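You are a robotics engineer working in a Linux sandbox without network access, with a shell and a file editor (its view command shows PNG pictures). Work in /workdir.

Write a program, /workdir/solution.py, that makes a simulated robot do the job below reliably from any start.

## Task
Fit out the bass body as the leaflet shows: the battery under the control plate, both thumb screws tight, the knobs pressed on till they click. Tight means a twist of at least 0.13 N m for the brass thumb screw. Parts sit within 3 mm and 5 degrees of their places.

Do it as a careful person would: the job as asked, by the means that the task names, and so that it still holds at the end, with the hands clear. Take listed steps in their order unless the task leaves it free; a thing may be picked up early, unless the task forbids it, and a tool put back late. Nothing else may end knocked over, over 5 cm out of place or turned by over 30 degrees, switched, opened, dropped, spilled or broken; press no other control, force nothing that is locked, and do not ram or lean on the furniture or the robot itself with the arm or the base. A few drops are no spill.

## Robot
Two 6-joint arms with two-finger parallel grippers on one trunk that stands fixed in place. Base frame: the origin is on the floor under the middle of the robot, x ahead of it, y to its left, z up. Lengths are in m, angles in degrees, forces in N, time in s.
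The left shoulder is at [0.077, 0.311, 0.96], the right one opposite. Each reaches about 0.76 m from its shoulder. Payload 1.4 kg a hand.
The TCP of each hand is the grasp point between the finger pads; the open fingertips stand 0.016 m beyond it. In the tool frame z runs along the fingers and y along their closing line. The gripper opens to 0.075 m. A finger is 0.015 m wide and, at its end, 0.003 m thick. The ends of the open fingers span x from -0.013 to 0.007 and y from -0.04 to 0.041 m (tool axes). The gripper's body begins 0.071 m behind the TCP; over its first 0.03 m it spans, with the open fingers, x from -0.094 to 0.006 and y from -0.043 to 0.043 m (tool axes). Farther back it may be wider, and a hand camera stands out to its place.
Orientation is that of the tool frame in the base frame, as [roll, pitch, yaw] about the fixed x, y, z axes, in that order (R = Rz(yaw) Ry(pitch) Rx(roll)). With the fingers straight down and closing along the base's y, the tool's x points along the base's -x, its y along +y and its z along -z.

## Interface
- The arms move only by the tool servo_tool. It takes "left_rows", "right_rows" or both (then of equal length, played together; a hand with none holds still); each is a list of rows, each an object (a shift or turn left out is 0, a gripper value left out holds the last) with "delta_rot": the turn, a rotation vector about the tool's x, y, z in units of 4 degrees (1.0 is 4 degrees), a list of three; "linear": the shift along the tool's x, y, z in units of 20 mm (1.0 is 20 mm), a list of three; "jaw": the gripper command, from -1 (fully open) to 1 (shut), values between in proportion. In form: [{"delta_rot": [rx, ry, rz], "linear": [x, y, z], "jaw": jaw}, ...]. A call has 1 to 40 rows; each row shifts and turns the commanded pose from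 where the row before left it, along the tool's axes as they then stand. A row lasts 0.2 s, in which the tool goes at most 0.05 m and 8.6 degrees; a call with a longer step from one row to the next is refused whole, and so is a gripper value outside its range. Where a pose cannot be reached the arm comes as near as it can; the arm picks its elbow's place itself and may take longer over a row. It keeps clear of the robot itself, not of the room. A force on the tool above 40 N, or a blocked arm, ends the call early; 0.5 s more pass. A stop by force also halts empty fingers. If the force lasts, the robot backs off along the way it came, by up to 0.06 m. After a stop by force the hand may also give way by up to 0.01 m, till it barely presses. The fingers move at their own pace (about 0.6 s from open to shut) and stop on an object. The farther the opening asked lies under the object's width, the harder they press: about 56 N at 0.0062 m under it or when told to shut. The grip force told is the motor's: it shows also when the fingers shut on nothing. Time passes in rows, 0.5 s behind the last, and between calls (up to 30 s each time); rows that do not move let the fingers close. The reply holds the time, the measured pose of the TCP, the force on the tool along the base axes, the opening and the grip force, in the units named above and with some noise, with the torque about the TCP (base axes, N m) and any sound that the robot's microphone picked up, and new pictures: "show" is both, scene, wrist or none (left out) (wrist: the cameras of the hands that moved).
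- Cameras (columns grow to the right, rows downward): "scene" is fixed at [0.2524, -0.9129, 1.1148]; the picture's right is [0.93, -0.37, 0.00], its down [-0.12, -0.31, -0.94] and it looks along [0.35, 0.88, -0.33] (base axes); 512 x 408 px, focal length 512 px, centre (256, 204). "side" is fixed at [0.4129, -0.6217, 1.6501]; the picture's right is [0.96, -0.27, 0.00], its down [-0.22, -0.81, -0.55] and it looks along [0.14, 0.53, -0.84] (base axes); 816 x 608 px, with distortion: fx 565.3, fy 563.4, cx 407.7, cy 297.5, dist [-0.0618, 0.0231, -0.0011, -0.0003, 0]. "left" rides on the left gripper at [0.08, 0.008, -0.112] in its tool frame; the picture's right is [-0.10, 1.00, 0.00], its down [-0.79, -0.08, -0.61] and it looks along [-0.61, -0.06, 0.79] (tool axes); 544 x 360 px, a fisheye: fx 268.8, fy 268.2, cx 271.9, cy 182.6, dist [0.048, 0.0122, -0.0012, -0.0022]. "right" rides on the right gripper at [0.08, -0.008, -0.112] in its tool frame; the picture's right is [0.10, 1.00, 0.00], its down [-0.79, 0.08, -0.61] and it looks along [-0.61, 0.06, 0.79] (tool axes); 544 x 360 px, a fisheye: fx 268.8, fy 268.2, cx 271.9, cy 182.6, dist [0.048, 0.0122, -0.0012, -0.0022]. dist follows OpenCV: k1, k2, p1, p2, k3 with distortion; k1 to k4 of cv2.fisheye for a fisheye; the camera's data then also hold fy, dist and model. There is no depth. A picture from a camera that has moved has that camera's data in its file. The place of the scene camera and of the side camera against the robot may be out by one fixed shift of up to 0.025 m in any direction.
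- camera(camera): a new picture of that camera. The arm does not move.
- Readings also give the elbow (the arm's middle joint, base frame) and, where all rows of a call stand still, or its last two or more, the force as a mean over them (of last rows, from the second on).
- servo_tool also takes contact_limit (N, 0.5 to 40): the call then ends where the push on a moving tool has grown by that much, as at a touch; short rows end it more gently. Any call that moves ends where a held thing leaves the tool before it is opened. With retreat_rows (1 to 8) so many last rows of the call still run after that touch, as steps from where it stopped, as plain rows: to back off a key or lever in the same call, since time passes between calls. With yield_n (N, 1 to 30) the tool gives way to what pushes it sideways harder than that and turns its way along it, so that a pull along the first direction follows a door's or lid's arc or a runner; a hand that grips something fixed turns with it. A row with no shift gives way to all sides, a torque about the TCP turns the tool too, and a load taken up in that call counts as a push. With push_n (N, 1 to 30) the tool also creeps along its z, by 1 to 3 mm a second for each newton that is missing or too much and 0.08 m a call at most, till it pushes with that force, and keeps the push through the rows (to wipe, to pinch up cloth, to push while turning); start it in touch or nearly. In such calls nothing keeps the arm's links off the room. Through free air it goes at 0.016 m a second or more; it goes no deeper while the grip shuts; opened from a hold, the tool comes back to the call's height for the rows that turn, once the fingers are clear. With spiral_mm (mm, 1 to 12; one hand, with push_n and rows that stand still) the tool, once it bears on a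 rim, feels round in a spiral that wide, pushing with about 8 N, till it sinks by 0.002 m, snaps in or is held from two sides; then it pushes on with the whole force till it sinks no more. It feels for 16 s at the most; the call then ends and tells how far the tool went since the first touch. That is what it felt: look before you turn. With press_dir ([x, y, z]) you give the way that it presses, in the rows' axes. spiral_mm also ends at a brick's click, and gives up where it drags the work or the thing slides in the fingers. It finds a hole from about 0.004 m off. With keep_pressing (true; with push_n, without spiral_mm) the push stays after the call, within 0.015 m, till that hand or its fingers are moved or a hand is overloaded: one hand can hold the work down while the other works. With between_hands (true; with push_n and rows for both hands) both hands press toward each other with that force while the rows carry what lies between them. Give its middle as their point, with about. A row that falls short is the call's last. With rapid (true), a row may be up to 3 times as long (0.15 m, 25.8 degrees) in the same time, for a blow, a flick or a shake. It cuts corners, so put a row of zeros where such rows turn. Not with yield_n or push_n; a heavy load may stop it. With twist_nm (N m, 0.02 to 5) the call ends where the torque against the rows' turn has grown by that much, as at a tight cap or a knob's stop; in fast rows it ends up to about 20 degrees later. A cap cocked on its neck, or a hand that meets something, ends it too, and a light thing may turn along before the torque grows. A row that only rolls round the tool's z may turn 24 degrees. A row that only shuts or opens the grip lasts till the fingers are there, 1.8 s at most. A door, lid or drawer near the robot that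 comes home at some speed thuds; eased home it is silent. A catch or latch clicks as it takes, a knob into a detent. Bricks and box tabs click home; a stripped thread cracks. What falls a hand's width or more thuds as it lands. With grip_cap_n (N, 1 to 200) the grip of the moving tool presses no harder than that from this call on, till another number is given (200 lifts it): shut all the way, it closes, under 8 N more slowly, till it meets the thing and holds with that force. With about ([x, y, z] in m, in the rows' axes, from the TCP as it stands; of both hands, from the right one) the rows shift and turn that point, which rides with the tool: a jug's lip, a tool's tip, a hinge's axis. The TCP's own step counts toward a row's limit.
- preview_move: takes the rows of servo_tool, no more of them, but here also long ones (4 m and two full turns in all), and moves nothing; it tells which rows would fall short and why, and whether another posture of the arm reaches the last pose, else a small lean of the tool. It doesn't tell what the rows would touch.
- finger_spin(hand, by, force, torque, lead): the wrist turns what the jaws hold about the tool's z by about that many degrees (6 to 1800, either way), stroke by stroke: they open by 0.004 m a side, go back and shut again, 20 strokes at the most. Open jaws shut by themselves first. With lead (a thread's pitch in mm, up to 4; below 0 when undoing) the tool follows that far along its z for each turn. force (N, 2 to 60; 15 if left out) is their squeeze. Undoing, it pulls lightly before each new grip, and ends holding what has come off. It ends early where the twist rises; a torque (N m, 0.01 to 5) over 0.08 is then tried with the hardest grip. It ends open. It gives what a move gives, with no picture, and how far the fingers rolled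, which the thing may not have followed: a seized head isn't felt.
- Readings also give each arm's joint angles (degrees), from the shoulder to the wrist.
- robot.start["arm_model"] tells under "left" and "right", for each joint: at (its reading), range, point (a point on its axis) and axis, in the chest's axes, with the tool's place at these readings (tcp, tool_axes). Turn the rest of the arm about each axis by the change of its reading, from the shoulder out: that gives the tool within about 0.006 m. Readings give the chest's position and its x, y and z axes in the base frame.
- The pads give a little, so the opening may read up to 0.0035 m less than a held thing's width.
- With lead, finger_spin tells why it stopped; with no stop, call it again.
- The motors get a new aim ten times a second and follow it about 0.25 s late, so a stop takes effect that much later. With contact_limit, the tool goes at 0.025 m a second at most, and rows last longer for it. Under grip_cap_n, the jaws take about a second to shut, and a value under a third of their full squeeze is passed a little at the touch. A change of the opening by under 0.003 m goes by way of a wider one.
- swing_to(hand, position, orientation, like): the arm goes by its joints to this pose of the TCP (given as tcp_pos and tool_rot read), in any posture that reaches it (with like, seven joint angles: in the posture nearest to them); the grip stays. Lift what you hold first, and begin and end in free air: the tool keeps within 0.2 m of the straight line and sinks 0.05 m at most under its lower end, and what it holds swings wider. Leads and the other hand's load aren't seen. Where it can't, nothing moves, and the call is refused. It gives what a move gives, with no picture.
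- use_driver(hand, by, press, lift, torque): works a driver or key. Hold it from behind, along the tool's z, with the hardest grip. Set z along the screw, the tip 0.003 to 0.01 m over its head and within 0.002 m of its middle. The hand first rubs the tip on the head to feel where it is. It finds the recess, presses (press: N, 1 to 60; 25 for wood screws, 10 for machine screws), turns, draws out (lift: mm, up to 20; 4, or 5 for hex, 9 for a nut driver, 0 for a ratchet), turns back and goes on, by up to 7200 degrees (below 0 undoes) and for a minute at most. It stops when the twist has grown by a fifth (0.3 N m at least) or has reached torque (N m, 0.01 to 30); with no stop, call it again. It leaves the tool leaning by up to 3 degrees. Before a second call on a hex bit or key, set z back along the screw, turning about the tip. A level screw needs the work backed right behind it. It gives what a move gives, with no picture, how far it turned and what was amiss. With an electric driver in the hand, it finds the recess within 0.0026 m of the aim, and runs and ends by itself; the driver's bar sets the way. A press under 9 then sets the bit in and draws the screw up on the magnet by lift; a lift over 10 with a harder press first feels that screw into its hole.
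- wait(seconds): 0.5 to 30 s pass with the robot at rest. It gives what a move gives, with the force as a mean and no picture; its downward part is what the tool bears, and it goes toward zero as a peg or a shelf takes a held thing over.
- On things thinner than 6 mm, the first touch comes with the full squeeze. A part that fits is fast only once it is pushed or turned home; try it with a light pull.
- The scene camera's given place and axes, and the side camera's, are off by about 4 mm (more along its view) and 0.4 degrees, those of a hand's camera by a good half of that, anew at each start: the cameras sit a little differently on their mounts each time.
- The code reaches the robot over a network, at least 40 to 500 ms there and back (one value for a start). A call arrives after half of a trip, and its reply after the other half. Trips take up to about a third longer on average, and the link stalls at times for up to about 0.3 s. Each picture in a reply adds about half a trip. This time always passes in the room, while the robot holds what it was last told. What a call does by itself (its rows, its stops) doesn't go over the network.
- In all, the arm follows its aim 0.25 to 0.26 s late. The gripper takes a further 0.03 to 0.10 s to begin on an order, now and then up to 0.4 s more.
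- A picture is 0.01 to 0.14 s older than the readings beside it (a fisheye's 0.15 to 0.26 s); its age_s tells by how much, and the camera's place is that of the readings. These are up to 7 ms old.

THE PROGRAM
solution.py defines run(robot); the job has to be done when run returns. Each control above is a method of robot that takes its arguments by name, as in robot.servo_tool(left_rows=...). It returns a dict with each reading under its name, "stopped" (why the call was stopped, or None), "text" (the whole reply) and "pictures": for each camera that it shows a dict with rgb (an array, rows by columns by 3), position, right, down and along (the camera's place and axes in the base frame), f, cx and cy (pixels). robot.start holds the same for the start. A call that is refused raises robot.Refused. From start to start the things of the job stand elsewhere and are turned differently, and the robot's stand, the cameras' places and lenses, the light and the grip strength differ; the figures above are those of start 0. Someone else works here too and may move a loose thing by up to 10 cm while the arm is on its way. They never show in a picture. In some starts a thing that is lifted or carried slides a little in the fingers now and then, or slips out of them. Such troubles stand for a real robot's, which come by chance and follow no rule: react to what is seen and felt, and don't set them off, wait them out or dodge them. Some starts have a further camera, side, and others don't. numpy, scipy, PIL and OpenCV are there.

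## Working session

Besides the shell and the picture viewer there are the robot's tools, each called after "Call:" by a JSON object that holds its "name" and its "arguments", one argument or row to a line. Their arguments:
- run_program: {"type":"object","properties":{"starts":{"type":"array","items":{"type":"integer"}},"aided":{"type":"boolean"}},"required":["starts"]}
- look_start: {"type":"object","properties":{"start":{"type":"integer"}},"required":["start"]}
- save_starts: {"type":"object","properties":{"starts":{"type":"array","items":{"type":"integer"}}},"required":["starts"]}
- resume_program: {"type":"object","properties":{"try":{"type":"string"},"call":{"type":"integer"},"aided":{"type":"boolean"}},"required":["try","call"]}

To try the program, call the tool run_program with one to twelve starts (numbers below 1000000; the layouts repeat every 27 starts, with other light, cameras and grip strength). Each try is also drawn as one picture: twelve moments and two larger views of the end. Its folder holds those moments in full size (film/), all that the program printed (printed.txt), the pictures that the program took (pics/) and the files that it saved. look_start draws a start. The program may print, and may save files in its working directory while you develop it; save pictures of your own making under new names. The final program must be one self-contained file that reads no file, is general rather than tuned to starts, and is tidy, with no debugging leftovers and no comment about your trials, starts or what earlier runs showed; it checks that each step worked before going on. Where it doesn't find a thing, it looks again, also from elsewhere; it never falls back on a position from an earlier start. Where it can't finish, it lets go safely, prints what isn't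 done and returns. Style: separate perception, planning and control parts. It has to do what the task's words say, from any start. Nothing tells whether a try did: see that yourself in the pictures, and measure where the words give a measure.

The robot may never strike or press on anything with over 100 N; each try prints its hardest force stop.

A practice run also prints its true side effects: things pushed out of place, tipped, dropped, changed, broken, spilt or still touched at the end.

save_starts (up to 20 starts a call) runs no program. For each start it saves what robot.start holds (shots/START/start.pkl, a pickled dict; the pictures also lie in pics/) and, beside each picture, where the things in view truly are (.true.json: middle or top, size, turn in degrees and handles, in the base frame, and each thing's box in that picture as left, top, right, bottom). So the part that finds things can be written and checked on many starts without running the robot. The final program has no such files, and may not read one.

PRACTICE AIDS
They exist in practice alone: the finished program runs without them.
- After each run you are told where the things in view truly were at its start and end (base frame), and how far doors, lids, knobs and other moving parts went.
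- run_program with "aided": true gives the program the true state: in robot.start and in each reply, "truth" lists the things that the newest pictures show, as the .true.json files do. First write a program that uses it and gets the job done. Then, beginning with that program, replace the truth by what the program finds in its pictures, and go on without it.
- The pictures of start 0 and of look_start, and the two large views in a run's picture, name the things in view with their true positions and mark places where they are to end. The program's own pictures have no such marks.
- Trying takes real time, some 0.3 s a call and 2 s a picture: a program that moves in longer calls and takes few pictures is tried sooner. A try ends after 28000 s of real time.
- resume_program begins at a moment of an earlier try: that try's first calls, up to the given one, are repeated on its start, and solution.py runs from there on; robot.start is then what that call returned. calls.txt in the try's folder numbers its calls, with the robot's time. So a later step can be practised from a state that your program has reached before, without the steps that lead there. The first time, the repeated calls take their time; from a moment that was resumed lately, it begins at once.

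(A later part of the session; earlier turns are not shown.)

```bash
cd /workdir && cat src/00_head.py src/70_job.py src/65_skills.py
```

```text
"""Fits out the bass body: saddles, pickups, thumb rest, battery, control plate, thumb screws, knobs.

The file has these parts: geometry, the shapes of the things, the arm's model, perception, planning,
control, and the job itself.  Lengths are in metres and angles in degrees, except in twists, which
turn in radians.  A pose is a 4 x 4 matrix.  The arms' readings are too coarse for the
work, so the hand cameras calibrate them against the body and the two trays; "world" is the base frame
after that correction.
"""
import contextlib
import itertools
from dataclasses import dataclass, field

import cv2
import numpy as np
from scipy.spatial import ConvexHull
from scipy.spatial.transform import Rotation



# ======================================================================================================
# The job
# ======================================================================================================

class Job:
    # For the left hand: the point looked at, from the work area's middle; the camera's distance; its roll and tilt.
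    SURVEY = [((-0.08, 0.0), 0.33, 0, 0), ((-0.11, 0.0), 0.25, -50, 0), ((-0.03, 0.15), 0.25, 40, 20),
              ((-0.03, 0.3), 0.3, 0, -15), ((-0.18, 0.3), 0.26, 60, -20), ((-0.23, 0.2), 0.27, 0, -15),
              ((0.16, 0.25), 0.27, 10, 25), ((0.04, 0.3), 0.25, -30, 25), ((-0.13, 0.45), 0.28, -40, -15)]
    NEEDS = {PLATE: BATTERY, SCREW: PLATE, KNOB: PLATE}
    SETBACKS_ALLOWED = 11       # for one seat

    def __init__(self, robot):
        self.world = World(robot.start)
        self.workers = {hand: Worker(robot, self.world, hand) for hand in HANDS}
        self.last_seen = {}

    def worker(self, hand):
        """A hand's worker, with the other arm out of its way."""
        for other in self.workers.values():
            if other.hand != hand:
                other.park()
        return self.workers[hand]

    def nearest_hand(self, point):
        return min(HANDS, key=lambda hand: self.world.models[hand].span(point))

    def scan(self, hand, point, distance, roll, tilt, side):
        """Looks at a point of the table and notes the parts about it."""
        try:
            view = self.worker(hand).look_at((*point, TABLE + 0.02), distance, roll, tilt)
        except Setback as setback:
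            print(f"a look was left out: {setback}")
            return
        if view and self.world.trays[hand].found:
            self.world.notice([view], side)

    def survey(self, hand):
        """Finds the body and the hand's tray, calibrates the arm against them, and notes the parts."""
        sign = 1 if hand == "left" else -1
        for offset in ((0, 0), (0.07, -0.07), (-0.07, 0.07)):
            for point, distance, roll, tilt in self.SURVEY:
                place = self.world.middle[:2] + np.add(point, offset) * (1, sign)
                self.scan(hand, place, distance, sign * roll, tilt, hand)
            if self.world.trays[hand].found:
                return True
        return False

    def search(self, kind):
        """Looks over the table, from where such a part was last seen outward, until one turns up."""
        origin = self.last_seen.get(kind, self.world.trays[kind.side].pose)[:3, 3]
        points = self.world.middle + [(x, y, 0) for x in (-0.24, -0.05, 0.14) for y in np.arange(-0.48, 0.5, 0.16)]
        points = [origin] + sorted(points, key=lambda point: norm(point - origin))
        for roll, side in ((30, kind.side), (-50, None), (70, None)):
            for point in points:
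                if self.world.loose(kind):
                    return
                if side in (None, self.nearest_hand(point)):
                    self.scan(self.nearest_hand(point), point[:2], 0.26 if side else 0.2, roll, -15, side)

    def inspect(self, part):
        """Looks at a part closely from two sides, and returns it as it is found."""
        point, kind = part.pose[:3, 3], part.kind
        self.last_seen[kind] = part.pose
        worker = self.worker(self.nearest_hand(point))
        worker.take_aim()
        turn_about = 25 * np.sin(2.0 * len(self.world.mishaps))
        views = [view for roll, tilt in ((-25, -15), (20, 25))
                 if (view := worker.look_at(point, 0.175 + 0.5 * kind.radius, roll + turn_about, tilt))]
        self.world.parts.remove(part)
        side = kind.side if worker.hand == kind.side and point[2] < BODY_TOP else None
        for first in range(len(views)):
            self.world.notice(views[first:] + views[:first], side, [part])
        for found in self.world.loose(kind):
            if norm(found.pose[:3, 3] - point) < kind.radius + 0.01:
                if kind is not PLATE:
                    found.pose, _ = better_fit(kind, found.pose, views, leeway(1, 0.5, 0.5, 2), leeway(2, 3, 9, 3))
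                return found
        raise Setback("it isn't where it was seen")

    def bring_home(self, part, seat):
        """Brings a part to a seat, setting it down on the way where it needs another grasp."""
        for _ in range(8):
            planner, hand = Planner(self.world, part), self.nearest_hand(part.pose[:3, 3])
            if np.isinf(planner.seat_cost(part.kind, seat)):
                raise Setback("no grasp suits its seat")
            transfer = planner.transfer(part, seat)
            if not transfer and (drag := planner.drag(part, hand)):
                part.pose = shift(*self.worker(drag.hand).push(drag)) @ part.pose
                part = self.inspect(part)
                continue
            transfer = transfer or planner.pinch(part, hand)
            if not transfer:
                part.score -= 1
                raise Setback("no grasp brings it to its seat")
            worker = self.worker(transfer.hand)
            self.last_seen[part.kind] = part.pose
            worker.pick(part, transfer)
            if transfer.seat is not None:
                return worker.insert(transfer)
            worker.set_down(transfer.target)
            if transfer.pinch or part.kind is SCREW:
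                part = self.inspect(part)
        raise Setback("it needs too many grasps")

    def let_go(self):
        """After a setback: sets down what a hand still holds, and frees the fingers."""
        for worker in self.workers.values():
            if worker.part and worker.gap < worker.EMPTY:
                self.last_seen[worker.part.kind], worker.part = worker.pose, None
            for _ in range(3):
                if worker.part:
                    place = Planner(self.world).place_for(worker.hand, worker.part, invert(worker.hold), worker.gap + PICK_SPARE)
                    with contextlib.suppress(Setback):
                        worker.set_down(worker.part.pose if place is None else place)

    def fit_one(self, kind):
        """Fills the next seat.  A part that lies on the body is taken first, and one that couldn't be grasped last.
        Else far parts go to far seats, since the hand must lean alike at both."""
        seat, seats, model = next_seat(self.world, kind), self.world.free_seats(kind), self.world.models[kind.side]
        parts = sorted(self.world.loose(kind), key=lambda part: -part.score)[:len(seats)]
        parts.sort(key=lambda part: -model.span(part.pose[:3, 3]))
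        part = min(parts, key=lambda part: (-min(part.score, 0), not self.world.is_on_body(part),
                                            abs(parts.index(part) - seats.index(seat))))
        self.bring_home(self.inspect(part), seat)

    def fit_all(self, kind):
        setbacks = 0
        while self.world.free_seats(kind) and setbacks < self.SETBACKS_ALLOWED:
            self.search(kind)
            if not self.world.loose(kind):
                print(f"{kind.name}: none is to be found")
                return
            try:
                self.fit_one(kind)
                print(f"{kind.name}: fitted")
                setbacks = 0
            except Setback as setback:
                print(f"{kind.name}: {setback}")
                setbacks += 1
                self.let_go()
                if setbacks % 3 == 0 or self.world.body.missing:
                    self.survey(kind.side)

    def slide_body(self, goal):
        """Slides the body along its own x until it is abreast of a point, and returns whether it got there."""
        for attempts_left in reversed(range(5)):
            distance = apply(invert(self.world.body.pose), goal)[0]
            push = attempts_left and abs(distance) > 0.02 and Planner(self.world).slide(1.05 * distance)
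            if not push:
                return abs(distance) < 0.03
            try:
                gone = self.worker(push.hand).push(push)
                with self.world.body_moving():
                    self.world.body.place[:2] += (gone - 8 * MM * unit(gone))[:2]
            except Setback as setback:
                print(f"body: {setback}")
            self.world.calibration.loosen(self.world.body, (3 * MM, 3 * MM, 1.5))
            for roll in (0, -30, 30):
                self.scan(push.hand, apply(self.world.body.pose, 0.04 * X)[:2], 0.3, roll, 0, push.hand)

    def run(self):
        if not all(self.survey(hand) for hand in HANDS[::-1]):
            print("NOT DONE: the body or a tray wasn't found, so nothing is fitted")
            return
        origin = self.world.body.pose
        self.slide_body(apply(origin, pull_needed(self.world) * X))
        for kind in KINDS:
            if kind not in self.NEEDS or not self.world.free_seats(self.NEEDS[kind]):
                self.fit_all(kind)
        if not self.slide_body(origin[:3, 3]):
            print("NOT DONE: the body isn't back in its place")
        missing = [f"{len(seats)} x {kind.name}" for kind in KINDS if (seats := self.world.free_seats(kind))]
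        print("NOT DONE: " + ", ".join(missing) if missing else "All parts are fitted.")


def run(robot):
    job = Job(robot)
    try:
        job.run()
    except robot.Refused as refusal:
        print(f"NOT DONE: the robot refused a move: {refusal}")
        job.let_go()
    for worker in job.workers.values():
        with contextlib.suppress(Setback):
            worker.park()


# ======================================================================================================
# Control: handling the parts
# ======================================================================================================

class Worker(Arm):
    """An arm with the skills that the job needs.  Each raises a Setback if it finds that it hasn't worked."""

    GENTLE_GRIP, FIRM_GRIP, FULL_GRIP = 6, 46, 200      # N
    EMPTY = 0.45 * MM       # the most that the gap reads with nothing in it
    TIGHT = 0.16            # N m on a thumb screw
    MOST_TRIM = np.repeat([0.07, 0.35], 3)      # in a push

    def park(self):
        side = np.sign(self.model.foot[1, 3])
        place = hand_pose((0.3, 0.5 * side, 0.93), 40 * side, 10)
        if gap_between(self.pose, place)[0] > 0.04:
            self.travel(place)

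    def look_at(self, point, distance, roll=0.0, tilt=-15.0):
        """A view of a point, or None if the camera can't get there."""
        tool = Planner(self.world).viewpoint(self.hand, np.array(point), distance, roll, tilt)
        if tool is None:
            return None
        with self.heading_for(tool):
            self.travel(tool, FULL_GAP)
        return self.look()

    @contextlib.contextmanager
    def heading_for(self, tool):
        """Lets later plans shun a tool pose if something goes wrong on the way to it or at it."""
        try:
            yield
        except Setback:
            self.world.mishaps.append(tool)
            raise

    def pick(self, part, transfer):
        gap = Planner(self.world, part).opening(self.hand, part.pose @ transfer.grasp, transfer.width)
        with self.heading_for(part.pose @ transfer.grasp):
            self.travel(raised(part.pose @ transfer.grasp, APPROACH), gap)
            if not self.world.confirm(part, self.look()):
                raise Setback("it is no longer where it was")
            missing = self.descend(part.pose @ transfer.grasp, APPROACH, 2 * MM, rounds=3)
            if norm(missing[:3]) > 5 * MM:
                raise Setback("the fingers didn't get down beside it")
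            self.stay(0.0, grip_cap_n=self.GENTLE_GRIP)
            planned = invert(transfer.grasp)
            hold = nudge(planned, twist_between(planned, invert(self.pose) @ part.pose) * (1, 0, 1, 0, 1, 0))
            if not transfer.pinch:
                self.stay(0.0, grip_cap_n=self.FULL_GRIP)
            holds = transfer.pinch or transfer.width - 4.5 * MM < self.gap < max(transfer.width + 1.5 * MM, 13 * MM)
            if not (holds and self.lift_off()):
                self.stay(gap)
                raise Setback("the fingers didn't get hold of it")
        self.world.parts.remove(part)
        self.part, self.hold = part, hold
        if transfer.pinch:
            self.stay(0.0, grip_cap_n=self.FULL_GRIP)
            self.world.doubt_fixtures()

    def lift_off(self):
        """Lifts the shut fingers a little, and returns whether they have come free with something between them."""
        start = self.pose
        if self.move(raised(start, APPROACH))[2] > APPROACH - 3 * MM:
            self.move(start)
            return False
        return self.gap > self.EMPTY

    def check_grip(self):
        if self.gap < self.EMPTY:
            raise Setback("it has slipped out of the fingers")

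    def release(self):
        """Opens the fingers and draws them up from the part, which then belongs to the world again."""
        part, part.pose = self.part, self.pose @ self.hold
        self.move(self.pose)
        self.stay(Planner(self.world).opening(self.hand, raised(self.pose, 2 * MM), self.gap + 1.5 * MM))
        self.part = None
        self.world.parts.append(part)
        self.move(raised(self.pose, APPROACH + 5 * MM))

    def set_down(self, place):
        part, goal = self.part, place @ invert(self.hold)
        with self.heading_for(goal):
            self.travel(raised(goal, APPROACH))
        self.check_grip()
        self.descend(raised(goal, 4 * MM), APPROACH - 4 * MM, 3 * MM, rounds=1)
        self.move(raised(goal, -3 * MM), speed=0.02)
        self.release()
        part.pose = make_pose(place[:3, :3], (*part.pose[:2, 3], place[2, 3]))

    def push(self, push):
        """Makes a push, and returns the level way that the fingertips have gone."""
        with self.heading_for(push.tool):
            self.travel(raised(push.tool, APPROACH), 0.0)
            self.look()
            self.descend(raised(push.tool, 3 * MM), APPROACH, 2 * MM)
            self.world.doubt_fixtures()
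            for share in np.linspace(0, 1, 2 + int(norm(push.way) / 0.015)):
                missing = self.move(shift(*share * push.way) @ raised(push.tool, -push.press), speed=0.025)
                self.trim = np.clip(self.trim + 0.6 * missing * (1, 1, 0, 1, 1, 1), -self.MOST_TRIM, self.MOST_TRIM)
            gone = apply(self.pose, FINGERTIPS) - apply(push.tool, FINGERTIPS)
            self.trim = np.zeros(6)
            self.move(shift(*gone - 3 * MM * unit(push.way)) @ raised(push.tool, 5 * MM))
            self.move(raised(self.pose, APPROACH + 5 * MM))
        return gone * (1, 1, 0)

    def sight_hold(self, expected):
        """Measures the held part's pose in the fingers.  Returned is the pose to expect next, which is another one
        only if the part has slid."""
        view, tool = self.look(), self.pose
        self.check_grip()
        if self.world.body.missing:
            raise Setback("the body isn't where it was")
        self.world.sight_plate(view)
        freedoms = [leeway_in_hand(tool, *spreads) for spreads in ((1, 0.7), (3, 0.7), (3, 5))]
        pose, slid = better_fit(self.part.kind, tool @ expected, [view], *freedoms)
        self.hold = invert(tool) @ pose
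        return self.hold if slid else expected

    def insert(self, transfer):
        """Lowers the held part into its seat, trying ever farther round the middle until it goes in."""
        part, kind, expected, pecks = self.part, self.part.kind, self.hold, Pecks(self.part.kind)
        in_seat = invert(self.world.seat_pose(kind, transfer.seat)) @ transfer.target
        clear = (kind.entry + 3.5) * MM
        hover = max(clear + 0.016, BODY_TOP + 0.015 - apply(transfer.target, kind.corners)[:, 2].min())
        with self.heading_for(transfer.target @ transfer.grasp):
            self.travel(raised(transfer.target @ invert(self.hold), hover))
            for offset in pecks.offsets():
                expected = self.sight_hold(expected)
                goal = shift(*offset) @ self.world.seat_pose(kind, transfer.seat) @ in_seat @ invert(self.hold)
                self.descend(raised(goal, clear), hover - clear, 0.9 * MM, above=3 * MM)
                self.move(raised(goal, -7 * MM), speed=0.016)
                if pecks.went_in(offset, self.pose[2, 3] - goal[2, 3]):
                    break
                self.move(raised(goal, hover + 4 * MM))
            else:
                raise Setback("it doesn't go into its seat")
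        self.press_home(goal, until_click=kind is KNOB)
        self.release()
        if not self.world.confirm_seat(part, transfer.seat, self.look()):
            raise Setback("it doesn't sit in its seat")
        if kind is SCREW:
            self.tighten(part)
        part.seat = transfer.seat

    def press_home(self, goal, until_click):
        """Presses by aiming below the seat; the soft joints turn that into a few newtons for each centimetre."""
        first = len(self.sounds) - 1
        for depth in (0.012, 0.02, 0.03, 0.04):
            self.move(raised(goal, -depth), speed=0.02)
            if not until_click or "snap" in " ".join(self.sounds[first:]):
                return
        raise Setback("it doesn't click")

    def tighten(self, screw):
        """Runs a thumb screw down until it is tight.  If the fingers lose its head, they look for it and go on."""
        self.world.doubt_fixtures()
        for _ in range(5):
            try:
                if self.run_down(screw):
                    return
                break
            except Setback as setback:
                print(f"{SCREW.name}: {setback}")
            self.world.mishaps.append(self.pose)
            self.stay(SCREW_GAP)
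            view = self.look_at(screw.pose[:3, 3], 0.18)
            if view and not self.world.confirm(screw, view):
                break
        raise Setback("it doesn't come tight")

    def run_down(self, screw):
        """Turns a thumb screw stroke by stroke, and returns whether it has come tight.  The pads then slip on its head,
        which limits the twist.  A first stroke in the air tells what the joints' friction adds to the reading."""
        stroke = Planner(self.world, screw).stroke(self.hand, screw.pose[:3, 3] + 7 * MM * Z)
        if stroke is None:
            raise Setback("the hand can't turn it")
        over, tight = raised(stroke, STROKE_LIFT + 4 * MM), 0
        self.travel(over[0], SCREW_GAP)
        idle = np.mean(list(self.twists_along(over)))
        for _ in range(0, 6500, STROKE_STEP * (len(stroke) - 1)):
            self.follow(over[::-1])
            self.grip_head(stroke[0])
            for twist in self.twists_along(raised(stroke, -3 * MM)):
                tight = tight + 1 if twist > idle + self.TIGHT else 0
                if tight == 3:
                    break
            with contextlib.suppress(Setback):      # wound up by the twist, the wrist may be told short of its pose
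                self.stay(SCREW_GAP)
            self.move(min(over, key=lambda pose: gap_between(pose, self.pose)[1]))
            if tight == 3:
                return True
        return False

    def twists_along(self, stroke):
        """Follows a stroke in short legs, and gives the torque about the vertical after each."""
        for leg in np.array_split(stroke[1:], round(len(stroke) / 3.4)):
            self.follow(leg)
            yield self.reply[f"{self.hand}_wrist_torque"][2]

    def grip_head(self, tool):
        for _ in range(3):
            self.descend(tool, STROKE_LIFT, 2.5 * MM, above=2.5 * MM)
            self.stay(0.0, grip_cap_n=self.FIRM_GRIP)
            if abs(self.gap - 0.019) < 3 * MM:
                return
            self.stay(SCREW_GAP)
            self.move(raised(tool, STROKE_LIFT + 4 * MM))
        raise Setback("the fingers don't find its head")
```

```bash
cd /workdir && cat src/50_planning.py src/60_control.py
```

```text
# ======================================================================================================
# Planning
# ======================================================================================================

FINGERTIPS = MM * np.array([0.0, 0.0, 8.0])        # the point of the tool's frame that holds a part
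PICK_SPARE, RELEASE_SPARE = 0.009, 0.006           # how much wider than the part the fingers must be able to open
APPROACH = 0.025                                   # from how high the fingers come straight down
SCREW_GAP, STROKE_LIFT, STROKE_STEP = 0.034, 0.014, 7


def hand_pose(point, heading, tilt):
    """The tool with its fingertips at a point, the fingers leaning from straight down toward a heading."""
    return shift(*point) @ turn(Z, heading) @ turn(Y, -tilt) @ FINGERS_DOWN @ shift(*-FINGERTIPS)


def raised(pose, height):
    return shift(z=height) @ pose


def turned_by(tool, part, degrees):
    """The tool's poses when it is turned about a part's z."""
    return part @ turn(Z, degrees) @ invert(part) @ tool


def outline_points(loops, spacing):
    return np.vstack([np.vstack([loop, trace(loop, spacing, 1)[:, :3]]) for loop in loops])


def combinations(*ranges):
    return (grid.ravel() for grid in np.meshgrid(*ranges))


def lowest(costs):
    return np.unravel_index(np.argmin(costs), costs.shape)


class Hand:
    """Points on the outside of the gripper, its camera and the wrist, in the tool's frame.  The fingers' tips are
    there a second time, where they will be once they have shut on a part."""
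    BACK = MM * np.array([(7.5, 22, -51), (7.5, 6.5, -13), (7.5, 2.5, 13), (5, 2.5, 16), (-7, 2.5, 16),
                          (-22, 3, -7), (-50, 6, -48), (-92, 22, -49)])
    TIP = np.array([point for point in outline_points([BACK], 0.003) if point[2] > -0.008])
    EDGE = np.vstack([TIP] + [point for point in outline_points([BACK], 0.009) if point[2] <= -0.008])
    FINGERS = np.vstack(both_fingers(np.vstack([EDGE, EDGE * (1, 0, 1), TIP * (1, 0, 1) - 4 * MM * Y]), 0))
    HOUSING = outline_points([oblong(108, 96, z, -44) for z in (-68, -105)] + [oblong(70, 12, -122, 45)]
                             + [oblong(28, 48, -114, 86), oblong(40, 48, -137, 97)]
                             + [oblong(72, 72, z, -44) for z in (-150, -200, -250)], 0.02)
    POINTS = np.vstack([FINGERS, HOUSING])
    SPREAD = np.outer(np.repeat([0.5, -0.5, 0], [len(FINGERS) // 2] * 2 + [len(HOUSING)]), Y)
    TIPS = np.flatnonzero((POINTS[:, 2] > -0.005) & (dot(POINTS, SPREAD) >= 0))

    @classmethod
    def points(cls, gaps):
        return cls.POINTS + np.multiply.outer(gaps, cls.SPREAD)


class Grasps:
    """The ways to hold a kind of part, each with a width and a cost.  poses[way, twin] is the tool's pose in the
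    part's frame; the twins of one way are alike by the part's symmetry.  An upturned screw is held by its shank."""

    def __init__(self, kind):
        table = [(shift(*(MM * np.array(point))) @ turn(Z, heading + side) @ turn(Y, face)
                  @ hand_pose((kind.hold_height + higher) * MM * Z, 0, tilt),
                  width * MM, 0.15 * higher ** 2 + norm(np.array(point[:2])) / 15 + abs(tilt) / 60 + bool(face))
                 for point, heading, width in kind.holds for side in range(0, kind.period or 180, 180)
                 for face in range(0, 360 if kind.rests else 1, 90) for higher in (0, 2, 4)
                 for tilt in range(-42, 55, 6)]
        if kind is SCREW:
            table += [(UPSIDE_DOWN @ hand_pose(MM * (1.5 * np.sign(tilt) * X + 11 * Z), 0, tilt), 4 * MM, 1.5)
                      for tilt in (-48, -42, -36, -30, 42, 48, 54)]
        poses, self.widths, self.costs = (np.array(column) for column in zip(*table))
        self.poses = turn(Z, np.arange(0, 360, kind.period or 10)) @ poses[:, None]


GRASPS = {kind: Grasps(kind) for kind in KINDS}


@dataclass
class Transfer:
    """One hand takes a part by a grasp and brings it to a target pose: a seat, or a place to take it anew.
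    In a pinch the part may turn as the fingers shut, and so be narrower than width."""
    hand: str
    grasp: np.ndarray
    width: float
    target: np.ndarray
    seat: int = None
    pinch: bool = False


@dataclass
class Push:
    """One hand sets its shut fingers down at a tool pose, aims lower by press, and draws them along a way."""
    hand: str
    tool: np.ndarray
    way: np.ndarray
    press: float


class Pecks:
    """Where to try next to lower a part into its seat, and whether it has gone in.

    The height at which it comes to stand is known only to a few millimetres, but differences are exact.  So a try that
    leaves doubt is followed by others farther out, and is repeated once one of those has stood clearly higher."""

    def __init__(self, kind):
        self.entry, self.count, self.tries = kind.entry * MM, 14 if kind in (SCREW, KNOB) else 9, []

    def is_low(self, height):
        highest = max(height for height, _ in self.tries)
        return height < np.clip(highest - 0.6 * self.entry, 0.35 * self.entry, 0.8 * self.entry)

    def went_in(self, offset, height):
        self.tries.append((height, offset))
        return self.is_low(height)

    def offsets(self):
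        for number in range(self.count):
            yield apply(turn(Z, 137.5 * number), X) * 0.9 * MM * np.sqrt(max(number - 1, 0))
            height, offset = min(self.tries, key=lambda tried: tried[0])
            if self.is_low(height):
                yield offset


class Planner:
    """Chooses poses and routes for the hands among the known things, less some parts and plus imagined ones."""

    REGRASP_COST = 2.5
    CROWDING = (8 * MM, 0.7), (4 * MM, 0.8), (2 * MM, np.inf)       # what it costs to have something this near

    def __init__(self, world, *without, imagined=()):
        self.world, self.widened = world, {}
        self.heights = world.heights([part for part in (*world.parts, *imagined) if part not in without])

    def is_clear(self, points, beside, below):
        """Whether each set of points keeps these distances from what is beside it and what is below it."""
        if beside not in self.widened:
            self.widened[beside] = cv2.dilate(self.heights, disc(round(beside / World.MAP.cell)))
        over_things = points[..., 2] - World.MAP.look_up(self.widened[beside], points) > below
        at_slab = points[..., 0] < SLAB_HIGH[0] + beside
        at_slab[at_slab] = np.maximum(SLAB_LOW - points[at_slab], points[at_slab] - SLAB_HIGH).max(-1) < beside
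        return (over_things & ~at_slab).all(-1)

    def strain(self, hand, tools, gaps):
        """What each tool pose costs for being near a joint's end, an obstacle or a pose at which something went
        wrong; infinite where it can't be had."""
        model = self.world.models[hand]
        margins = np.minimum(*(model.margin(model.rough_joints(raised(tools, height))) + allowance
                               for height, allowance in ((0, 0), (APPROACH, 3))))
        costs = np.where(margins > 2, 3 * np.maximum(1 - margins / 20, 0) ** 2, np.inf)
        able = np.isfinite(costs)
        numbers, points = np.flatnonzero(able), apply(tools[able], Hand.points(np.broadcast_to(gaps, able.shape)[able]))
        for distance, cost in self.CROWDING:
            crowded = ~self.is_clear(points, distance, 1.4 * MM)
            numbers, points = numbers[crowded], points[crowded]
            costs.flat[numbers] += cost
        for pose in self.world.mishaps:
            offsets = norm((tools - pose).swapaxes(-1, -2))
            costs += 3 * np.exp(-norm(offsets / (0.5, 0.5, 0.5, 0.06)) ** 2)
        return costs

    def opening(self, hand, tool, width):
        """A generous gap for the fingers around a part, as far as there is room."""
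        gaps = np.minimum(width + np.array([0.024, 0.018, 0.013, PICK_SPARE, RELEASE_SPARE]), FULL_GAP)
        costs = self.strain(hand, np.tile(tool, (len(gaps), 1, 1)), gaps) + (0, 0.2, 0.6, 1.5, 3)
        return gaps[np.argmin(costs) if np.isfinite(costs.min()) else -1]

    def grasp_costs(self, kind, pose, spare):
        """For a part at a pose: the strain of each grasp, by hand, way and twin."""
        grasps = GRASPS[kind]
        return np.array([self.strain(hand, pose @ grasps.poses, grasps.widths[:, None] + spare) for hand in HANDS])

    def seat_cost(self, kind, seat):
        """The least that it costs to hold a part in a seat."""
        costs = self.grasp_costs(kind, self.world.seat_pose(kind, seat), RELEASE_SPARE)
        return (2 * costs.min(2) + GRASPS[kind].costs).min()

    def free_spots(self, kind):
        """Roomy points of bare, level ground at several distances from each arm and between the arms, and a map of
        the room there is at each cell."""
        on_body = np.abs(self.heights - BODY_TOP) < MM
        near = self.world.work_area() & (World.MAP.xy[..., 0] > SLAB_HIGH[0] + 0.035)
        level = cv2.morphologyEx(self.heights, cv2.MORPH_GRADIENT, disc(1)) < MM
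        room = World.MAP.cell * cv2.distanceTransform(np.uint8(level & (self.world.bare & near | on_body)), cv2.DIST_L2, 5)
        merit = np.minimum(room, kind.radius + 0.035) - (room < 0.018)
        spans = [model.span(World.MAP.xy) for model in self.world.models.values()]
        merits = [merit - on_body - 0.7 * np.abs(span - wanted) - 0.02 * np.abs(World.MAP.xy[..., 1])
                  for span in spans for wanted in (0.3, 0.38, 0.46, 0.54, 0.6)]
        merits += [merit - 0.1 * sum(np.abs(span - wanted) for span in spans) for wanted in (0.4, 0.55)]
        cells = sorted({lowest(-merit) for merit in merits})
        return [np.r_[World.MAP.xy[cell], self.heights[cell]] for cell in cells], room

    def resting_places(self, kind, rests, step=20, whole_turn=False):
        spots, room = self.free_spots(kind)
        footprint = np.vstack([kind.corners * share for share in (0.3, 0.65, 1.0)])
        poses = np.reshape([shift(*spot) @ pose for spot in spots for rest in rests
                            for pose in kind.resting(rest, step, whole_turn)], (-1, 4, 4))
        return poses[World.MAP.look_up(room, apply(poses, footprint)).min(1) > 0.008]

    def transfer(self, part, seat):
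        """The first transfer of the cheapest chain that brings a part to a seat, or None if there is no chain."""
        kind, grasps, targets = part.kind, GRASPS[part.kind], [self.world.seat_pose(part.kind, seat)]
        take = self.grasp_costs(kind, part.pose, PICK_SPARE)
        put = [2 * self.grasp_costs(kind, targets[0], RELEASE_SPARE).min(2)]
        if not np.isfinite(take.min() + put[0].min()):
            return None
        drop = 4 * MM * (kind is SCREW and tilt_of(part.pose) > 150)     # the fingers stand out beyond a held shank
        for rests, good_enough in (((), 0.7), ((UPRIGHT,), 12), (kind.rests, np.inf)):
            for place in raised(self.resting_places(kind, rests), drop):
                risk = 2 * (kind is SCREW and tilt_of(place) < 1) + (place[2, 3] > BODY_TOP)
                targets.append(place)
                put.append(self.grasp_costs(kind, place, PICK_SPARE).min(2) + risk)
            onward = self.chain_costs(np.array(put), grasps.costs)
            totals = take + onward.min(0)[..., None]
            self.cost = totals.min()
            if totals.min() < onward[0].min() + self.REGRASP_COST + good_enough:
                hand, way, twin = lowest(totals)
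                best = np.argmin(onward[:, hand, way])
                end_twin = np.argmin(self.grasp_costs(kind, targets[best], RELEASE_SPARE)[hand, way])
                target = targets[best] @ grasps.poses[way, end_twin] @ invert(grasps.poses[way, twin])
                return Transfer(HANDS[hand], grasps.poses[way, twin], grasps.widths[way], target, None if best else seat)
        return None

    def chain_costs(self, put, holding):
        """By target, hand and way: what it costs to put a part there and to bring it on to the first target."""
        onward = put + holding
        onward[1:] = np.inf
        for _ in range(4):
            again = self.REGRASP_COST + (put + onward.min(0)).min((1, 2), keepdims=True)
            onward[1:] = (put + holding + again)[1:]
        return onward

    def pinch(self, part, hand):
        """For a part that no grasp suits: a transfer to a handier place with the fingers askew, or None."""
        model, middle, top = self.world.models[hand], part.pieces[0].mean(0), part.pieces[0][:, 2].max()
        count, random, size = 80000, np.random.default_rng(len(self.world.mishaps)), part.kind.radius + 0.008
        headings, tilts, rolls = random.uniform((-90, -40, -45), (90, 70, 45), (count, 3)).T
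        tools = hand_pose(middle, model.bearing(middle) + headings, tilts) @ turn(Z, rolls)
        tools[:, :3, 3] += random.uniform((-size, -size, 0), (size, size, top - middle[2] + 0.003), (count, 3))
        tools = tools[model.margin(model.rough_joints(tools)) > 2]

        def depth(gap):
            points = apply(invert(part.pose) @ tools, Hand.points(gap)[Hand.TIPS])
            return np.minimum(points - part.kind.pieces[0].min(0), part.kind.pieces[0].max(0) - points).min(-1).max(-1)

        tools = tools[depth(0.0) > 3 * MM][:4000]
        gaps = np.arange(0.032, FULL_GAP, 0.007)
        costs = np.array([np.where(depth(gap) < -3.5 * MM, self.strain(hand, tools, gap), np.inf) for gap in gaps])
        tips, along = apply(tools, [FINGERTIPS]), unit(np.cross(tools[:, None, :3, 1], Z))
        swung_into = World.MAP.look_up(self.heights, tips + along * np.linspace(-size, size, 15)[:, None]).max(1)
        costs += 0.03 / depth(0.0) + 6 * np.abs(tools[:, 2, 1]) + 30 * gaps[:, None]
        costs += 60 * norm((tips[:, 0] - middle)[:, :2]) + 1.5 * (swung_into > part.pieces[0][:, 2].min() + 3 * MM)
        for _ in range(5 * np.isfinite(costs).any()):
            gap, best = lowest(costs)
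            grasp = invert(part.pose) @ tools[best]
            place = self.place_for(hand, part, grasp, gaps[gap])
            if place is not None and np.isfinite(costs[gap, best]):
                return Transfer(hand, grasp, gaps[gap] - PICK_SPARE, place, pinch=True)
            costs[:, best] = np.inf
        return None

    def push(self, point, way, press):
        """The best push with the fingers' lowest end at a point, or None."""
        headings, tilts, rolls = combinations(range(-90, 91, 10), range(-40, 76, 5), range(-105, 106, 15))
        tools, costs = [], []
        for hand, model in self.world.models.items():
            poses = hand_pose(point, model.bearing(point) + headings, tilts) @ turn(Z, rolls)
            tips = apply(poses, Hand.points(0.0)[Hand.TIPS])
            poses[:, :3, 3] += point - tips.mean(1, where=tips[..., 2:] < tips[..., 2:].min(1, keepdims=True) + MM)
            tools.append(poses)
            costs.append(self.strain(hand, raised(poses, 3 * MM), 0.0) + np.abs(tilts) / 20
                         + self.strain(hand, shift(*1.2 * way) @ raised(poses, APPROACH), 0.0))
        hand, best = lowest(np.array(costs))
        return Push(HANDS[hand], tools[hand][best], way, press) if np.isfinite(costs[hand][best]) else None

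    def drag(self, part, hand):
        """For a part at the end of an arm's reach: a push, hooked over its far edge, that draws it nearer; or None."""
        model, piece = self.world.models[hand], part.pieces[0]
        top = np.r_[piece.mean(0)[:2], piece[:, 2].max()]
        if model.span(top) < 0.675:
            return None
        angles, corners = np.arange(-45, 46, 15), apply(part.pose, 1.3 * part.kind.corners)
        ways = turn(Z, model.bearing(top) + angles)[:, None, :3, 0] * -np.arange(0.004, 0.09, 0.004)[:, None]
        ground = World.MAP.look_up(self.heights, ways[..., None, :] + corners).max(-1)
        free = np.cumprod(ground < World.MAP.look_up(self.heights, top) + MM, 1)
        gains = free * norm(ways) * np.cos(np.radians(angles))[:, None] ** 2
        way = ways[lowest(-gains)]
        faces = ConvexHull(piece - piece.mean(0)).equations
        edge = 1 / np.max(faces[:, :3] @ unit(way) / faces[:, 3])
        pushes = (self.push(top - (edge + beyond * MM) * unit(way), way, 0.016) for beyond in (5, 1, -3))
        return next(filter(None, pushes), None) if gains.max() > 0.015 else None

    def slide(self, distance):
        """A push in one of its pockets that slides the body so far along its own x, or None."""
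        pose = self.world.body.pose
        return self.push(apply(pose, PULL_POINT if distance > 0 else PUSH_POINT), distance * pose[:3, 0], 0.025)

    def place_for(self, hand, part, grasp, gap):
        """Where a hand can set down a part that it holds by a grasp, in the way that it lay before; or None."""
        rest = max((UPRIGHT, *part.kind.rests), key=lambda rest: rest[2] @ part.pose[2])
        places = self.resting_places(part.kind, [rest], 10, whole_turn=True)
        costs = self.strain(hand, places @ grasp, gap) + 3 * (places[:, 2, 3] > BODY_TOP)
        costs += 8 * np.abs(self.world.models[hand].span(places[:, :3, 3]) - 0.42)
        return places[np.argmin(costs)] if np.isfinite(costs).any() else None

    def stroke(self, hand, point):
        """The tool's poses through as long a clockwise stroke about an upright screw as the arm can make."""
        headings, strokes = self.world.models[hand].bearing(point) + np.arange(105, -106, -STROKE_STEP), []
        for tilt in range(-12, 55, 6):
            poses = hand_pose(point, headings, tilt)
            able = np.all([self.strain(hand, raised(poses, lift), SCREW_GAP) < 3 for lift in (0, STROKE_LIFT)], 0)
            runs = [list(run) for can, run in itertools.groupby(range(len(poses)), able.__getitem__) if can]
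            strokes += [(STROKE_STEP * len(run) - 2 * abs(tilt), poses[run]) for run in runs if len(run) > 3]
        return max(strokes, key=lambda stroke: stroke[0], default=(0, None))[1]

    def viewpoint(self, hand, point, distance, roll=0.0, tilt=-15.0):
        """A tool pose from which the camera has a point in the open upper half of its picture, from farther than the
        distance only if it can't get so near."""
        rolls, tilts, farther = combinations(np.arange(-105, 106, 15), np.arange(-45, 66, 5), (0, 0.025, 0.05, 0.08))
        spots = self.world.mounts[hand][:3, 3] + np.outer(distance + farther, unit(np.array([-0.3, 0, 1])))
        tools = hand_pose(point, self.world.models[hand].bearing(point) + rolls, tilts)
        tools[:, :3, 3] += (tools[:, :3, :3] @ (FINGERTIPS - spots)[..., None])[..., 0]
        costs = self.strain(hand, tools, FULL_GAP) + np.abs(rolls - roll) / 60 + np.abs(tilts - tilt) / 15 + 150 * farther
        costs += 100 * ~self.is_clear(apply(tools, Hand.points(FULL_GAP)), 0.018, 0.02)
        return tools[np.argmin(costs)] if costs.min() < 100 else None

    def lifted(self, hand, pose, points, height):
        """A tool pose raised to a height, with its points clear of the slab, and leaning outward or inward as far as
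        the joints need for that."""
        model, pose = self.world.models[hand], raised(pose, max(0.0, height - pose[2, 3]))
        x, _, z = apply(pose, points).T
        pose = shift(np.max(SLAB_HIGH[0] + 0.022 - x[z < SLAB_HIGH[2] + 0.02], initial=0)) @ pose
        axis = unit(np.cross(pose[:3, 3] - model.foot[:3, 3], Z))
        leans = np.array(sorted(range(-30, 41), key=abs))
        poses = nudge(pose, np.outer(np.radians(leans), np.r_[0, 0, 0, axis]))
        return poses[np.argmax(np.minimum(model.margin(model.rough_joints(poses)), 4))]

    def route(self, hand, start, goal, load=()):
        """The two poses, over the start and over the goal, between which the joints can swing evenly."""
        model, points = self.world.models[hand], np.vstack([Hand.points(FULL_GAP), Hand.points(0.0), *load])
        for floor in np.arange(TABLE, 1.0, 0.01):
            ends = np.array([self.lifted(hand, pose, points, floor) for pose in (start, goal)])
            swept = apply(model.true_pose(np.linspace(*model.joints_for(ends), 30)), points)
            if swept[..., 2].min() > TABLE + 0.05 and self.is_clear(swept, 0.018, 0.022).all():
                break
        return ends


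def pull_needed(world):
    """How far the body must slide along its own x for all its seats to be in easy reach."""
    seats = np.array([world.seat_pose(kind, seat)[:3, 3] for kind in KINDS for seat in range(len(kind.seats))])
    farthest = np.min([model.span(seats) for model in world.models.values()], 0).max()
    return -np.sign(world.body.pose[0, 0]) * (farthest - 0.57) * (farthest > 0.66)


def next_seat(world, kind):
    """The seat to fill now.  In thought all are filled, and the handiest part is taken out until one is left."""
    seats = world.free_seats(kind)

    def cost(seat):
        others = [Part(kind, world.seat_pose(kind, other)) for other in seats if other != seat]
        return Planner(world, *world.loose(kind), imagined=others).seat_cost(kind, seat)

    while len(seats) > 1:
        seats.remove(min(reversed(seats), key=cost))
    return seats[0]


# ======================================================================================================
# Control: moving an arm
# ======================================================================================================

class Setback(Exception):
    """A step didn't work out; it can be tried anew."""


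def eased(count):
    """Shares of a way, one for each row, that start and end gently."""
    return 0.5 - 0.5 * np.cos(np.pi * np.arange(1, count + 1) / count)[:, None]


def rows_between(first, second):
    """The rows that take the commanded pose from one pose to another."""
    distance, degrees = gap_between(first, second)
    shares = np.linspace(0, 1, 2 + int(max(distance / 0.048, degrees / 8.3)))
    poses = nudge(first, shares[:, None] * twist_between(first, second))
    return [{"linear": (step[:3, 3] / 0.02).tolist(),
             "delta_rot": (Rotation.from_matrix(step[:3, :3]).as_rotvec(degrees=True) / 4).tolist()}
            for step in invert(poses[:-1]) @ poses[1:]]


class Arm:
    """Moves one arm's tool to poses in the world.

    The soft joints come to rest off their aim, so the aim is kept beyond the goal by a twist, the trim."""

    def __init__(self, robot, world, hand):
        self.robot, self.world, self.hand, self.model = robot, world, hand, world.models[hand]
        self.joints, self.travelled, self.sounds = np.zeros(6), np.zeros(6), []
        self.part = self.hold = None        # the part between the fingers, and its pose in the tool's frame
        self.note(robot.start)
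        self.take_aim()

    @property
    def pose(self):
        return self.model.true_pose(self.joints)

    @property
    def gap(self):
        return self.reply[f"{self.hand}_finger_gap"]

    @property
    def load(self):
        return Part(self.part.kind, self.hold).pieces if self.part else []

    def note(self, reply):
        joints = self.model.read_joints(read_tool(reply, self.hand))
        self.travelled = self.travelled + np.abs(joints - self.joints)
        self.reply, self.joints = reply, joints
        self.sounds.append(str(reply.get("heard")))

    def take_aim(self):
        """Makes the commanded pose, which the robot doesn't report, the present one."""
        self.aim, self.trim = self.joints, np.zeros(6)
        if "commanded pose is now the measured one" not in self.reply["text"]:
            with contextlib.suppress(self.robot.Refused):
                self.note(self.robot.swing_to(hand=self.hand, position=self.reply[f"{self.hand}_tcp_pos"],
                                              orientation=self.reply[f"{self.hand}_tool_rot"]))

    def play(self, aims, gap=None, **options):
        """Commands these joint readings, one to a row."""
        poses = self.model.read_pose(np.vstack([self.aim, aims]))
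        rows = [row for pair in zip(poses, poses[1:]) for row in rows_between(*pair)]
        if gap is not None:
            rows[0]["jaw"] = float(1 - 2 * min(gap / FULL_GAP, 1))
        for first in range(0, len(rows), 40):
            self.note(self.robot.servo_tool(**{f"{self.hand}_rows": rows[first:first + 40]}, **options))
            stopped = self.reply["stopped"]
            if stopped or "out of reach" in self.reply["text"]:
                self.take_aim()
                self.world.doubt_fixtures()
                raise Setback(stopped or "the arm fell short of a pose")
        self.aim = aims[-1]

    def line(self, start, goal, speed):
        """The aims along a straight line from an aim to a pose."""
        origin = self.model.true_pose(start)
        twist = twist_between(origin, goal)
        count = int(1.5 + max(norm(twist[:3]) / (0.2 * speed), norm(twist[3:]) / 0.07))
        return self.model.joints_for(nudge(origin, eased(count) * twist))

    def swing(self, start, goal):
        """The aims between two aims, with all joints turning evenly."""
        poses = self.model.read_pose(np.linspace(start, goal, 11))
        distance, degrees = 10 * np.max([gap_between(*pair) for pair in zip(poses, poses[1:])], 0)
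        return start + eased(int(1.5 + max(distance / 0.028, degrees / 4.8, 18 * np.sqrt(distance)))) * (goal - start)

    def travel(self, goal, gap=None):
        """Goes up, across over all obstacles, and down to a pose."""
        over_start, over_goal = Planner(self.world).route(self.hand, self.pose, goal, self.load)
        up = self.line(self.aim, over_start, 0.08)
        across = self.swing(up[-1], self.model.joints_for(over_goal))
        self.play(np.vstack([up, across, self.line(across[-1], goal, 0.06)]), gap)
        self.trim = np.clip(0.7 * twist_between(self.pose, goal), -0.01, 0.01)

    def move(self, goal, speed=0.04):
        """Goes straight to a pose, and returns the twist that is still missing."""
        self.play(self.line(self.aim, nudge(goal, self.trim), speed))
        return twist_between(self.pose, goal)

    def follow(self, poses):
        self.play(self.model.joints_for(shift(*self.trim[:3]) @ poses))

    def descend(self, goal, height, aside, above=1.5 * MM, rounds=2):
        """Comes down to a pose from a height over it, and returns the twist that is still missing.  It goes by steps
        and trims the aim after each, since the joints' friction then keeps its sign; and anew if it ends too far
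        aside or above."""
        for again in range(rounds):
            if again:
                self.move(raised(goal, height + 6 * MM))
            for share in (0.7, 0.42, 0.2, 0.0):
                missing = self.move(raised(goal, share * height))
                if missing[2] < -8 * MM:
                    break
                if share:
                    self.trim = np.clip(self.trim + 0.7 * missing, -0.015, 0.015)
            missing = twist_between(self.pose, goal)
            if norm(missing[:2]) < aside and abs(missing[2]) < above:
                break
        return missing

    def stay(self, gap=None, **options):
        self.play(np.tile(self.aim, (2, 1)), gap, **options)

    def look(self):
        self.stay(show="wrist")
        self.world.calibration.note_travel(self.hand, self.travelled)
        self.travelled = np.zeros(6)
        return self.world.take_in(self.hand, self.reply["pictures"][self.hand], self.joints, self.gap, self.load)
```

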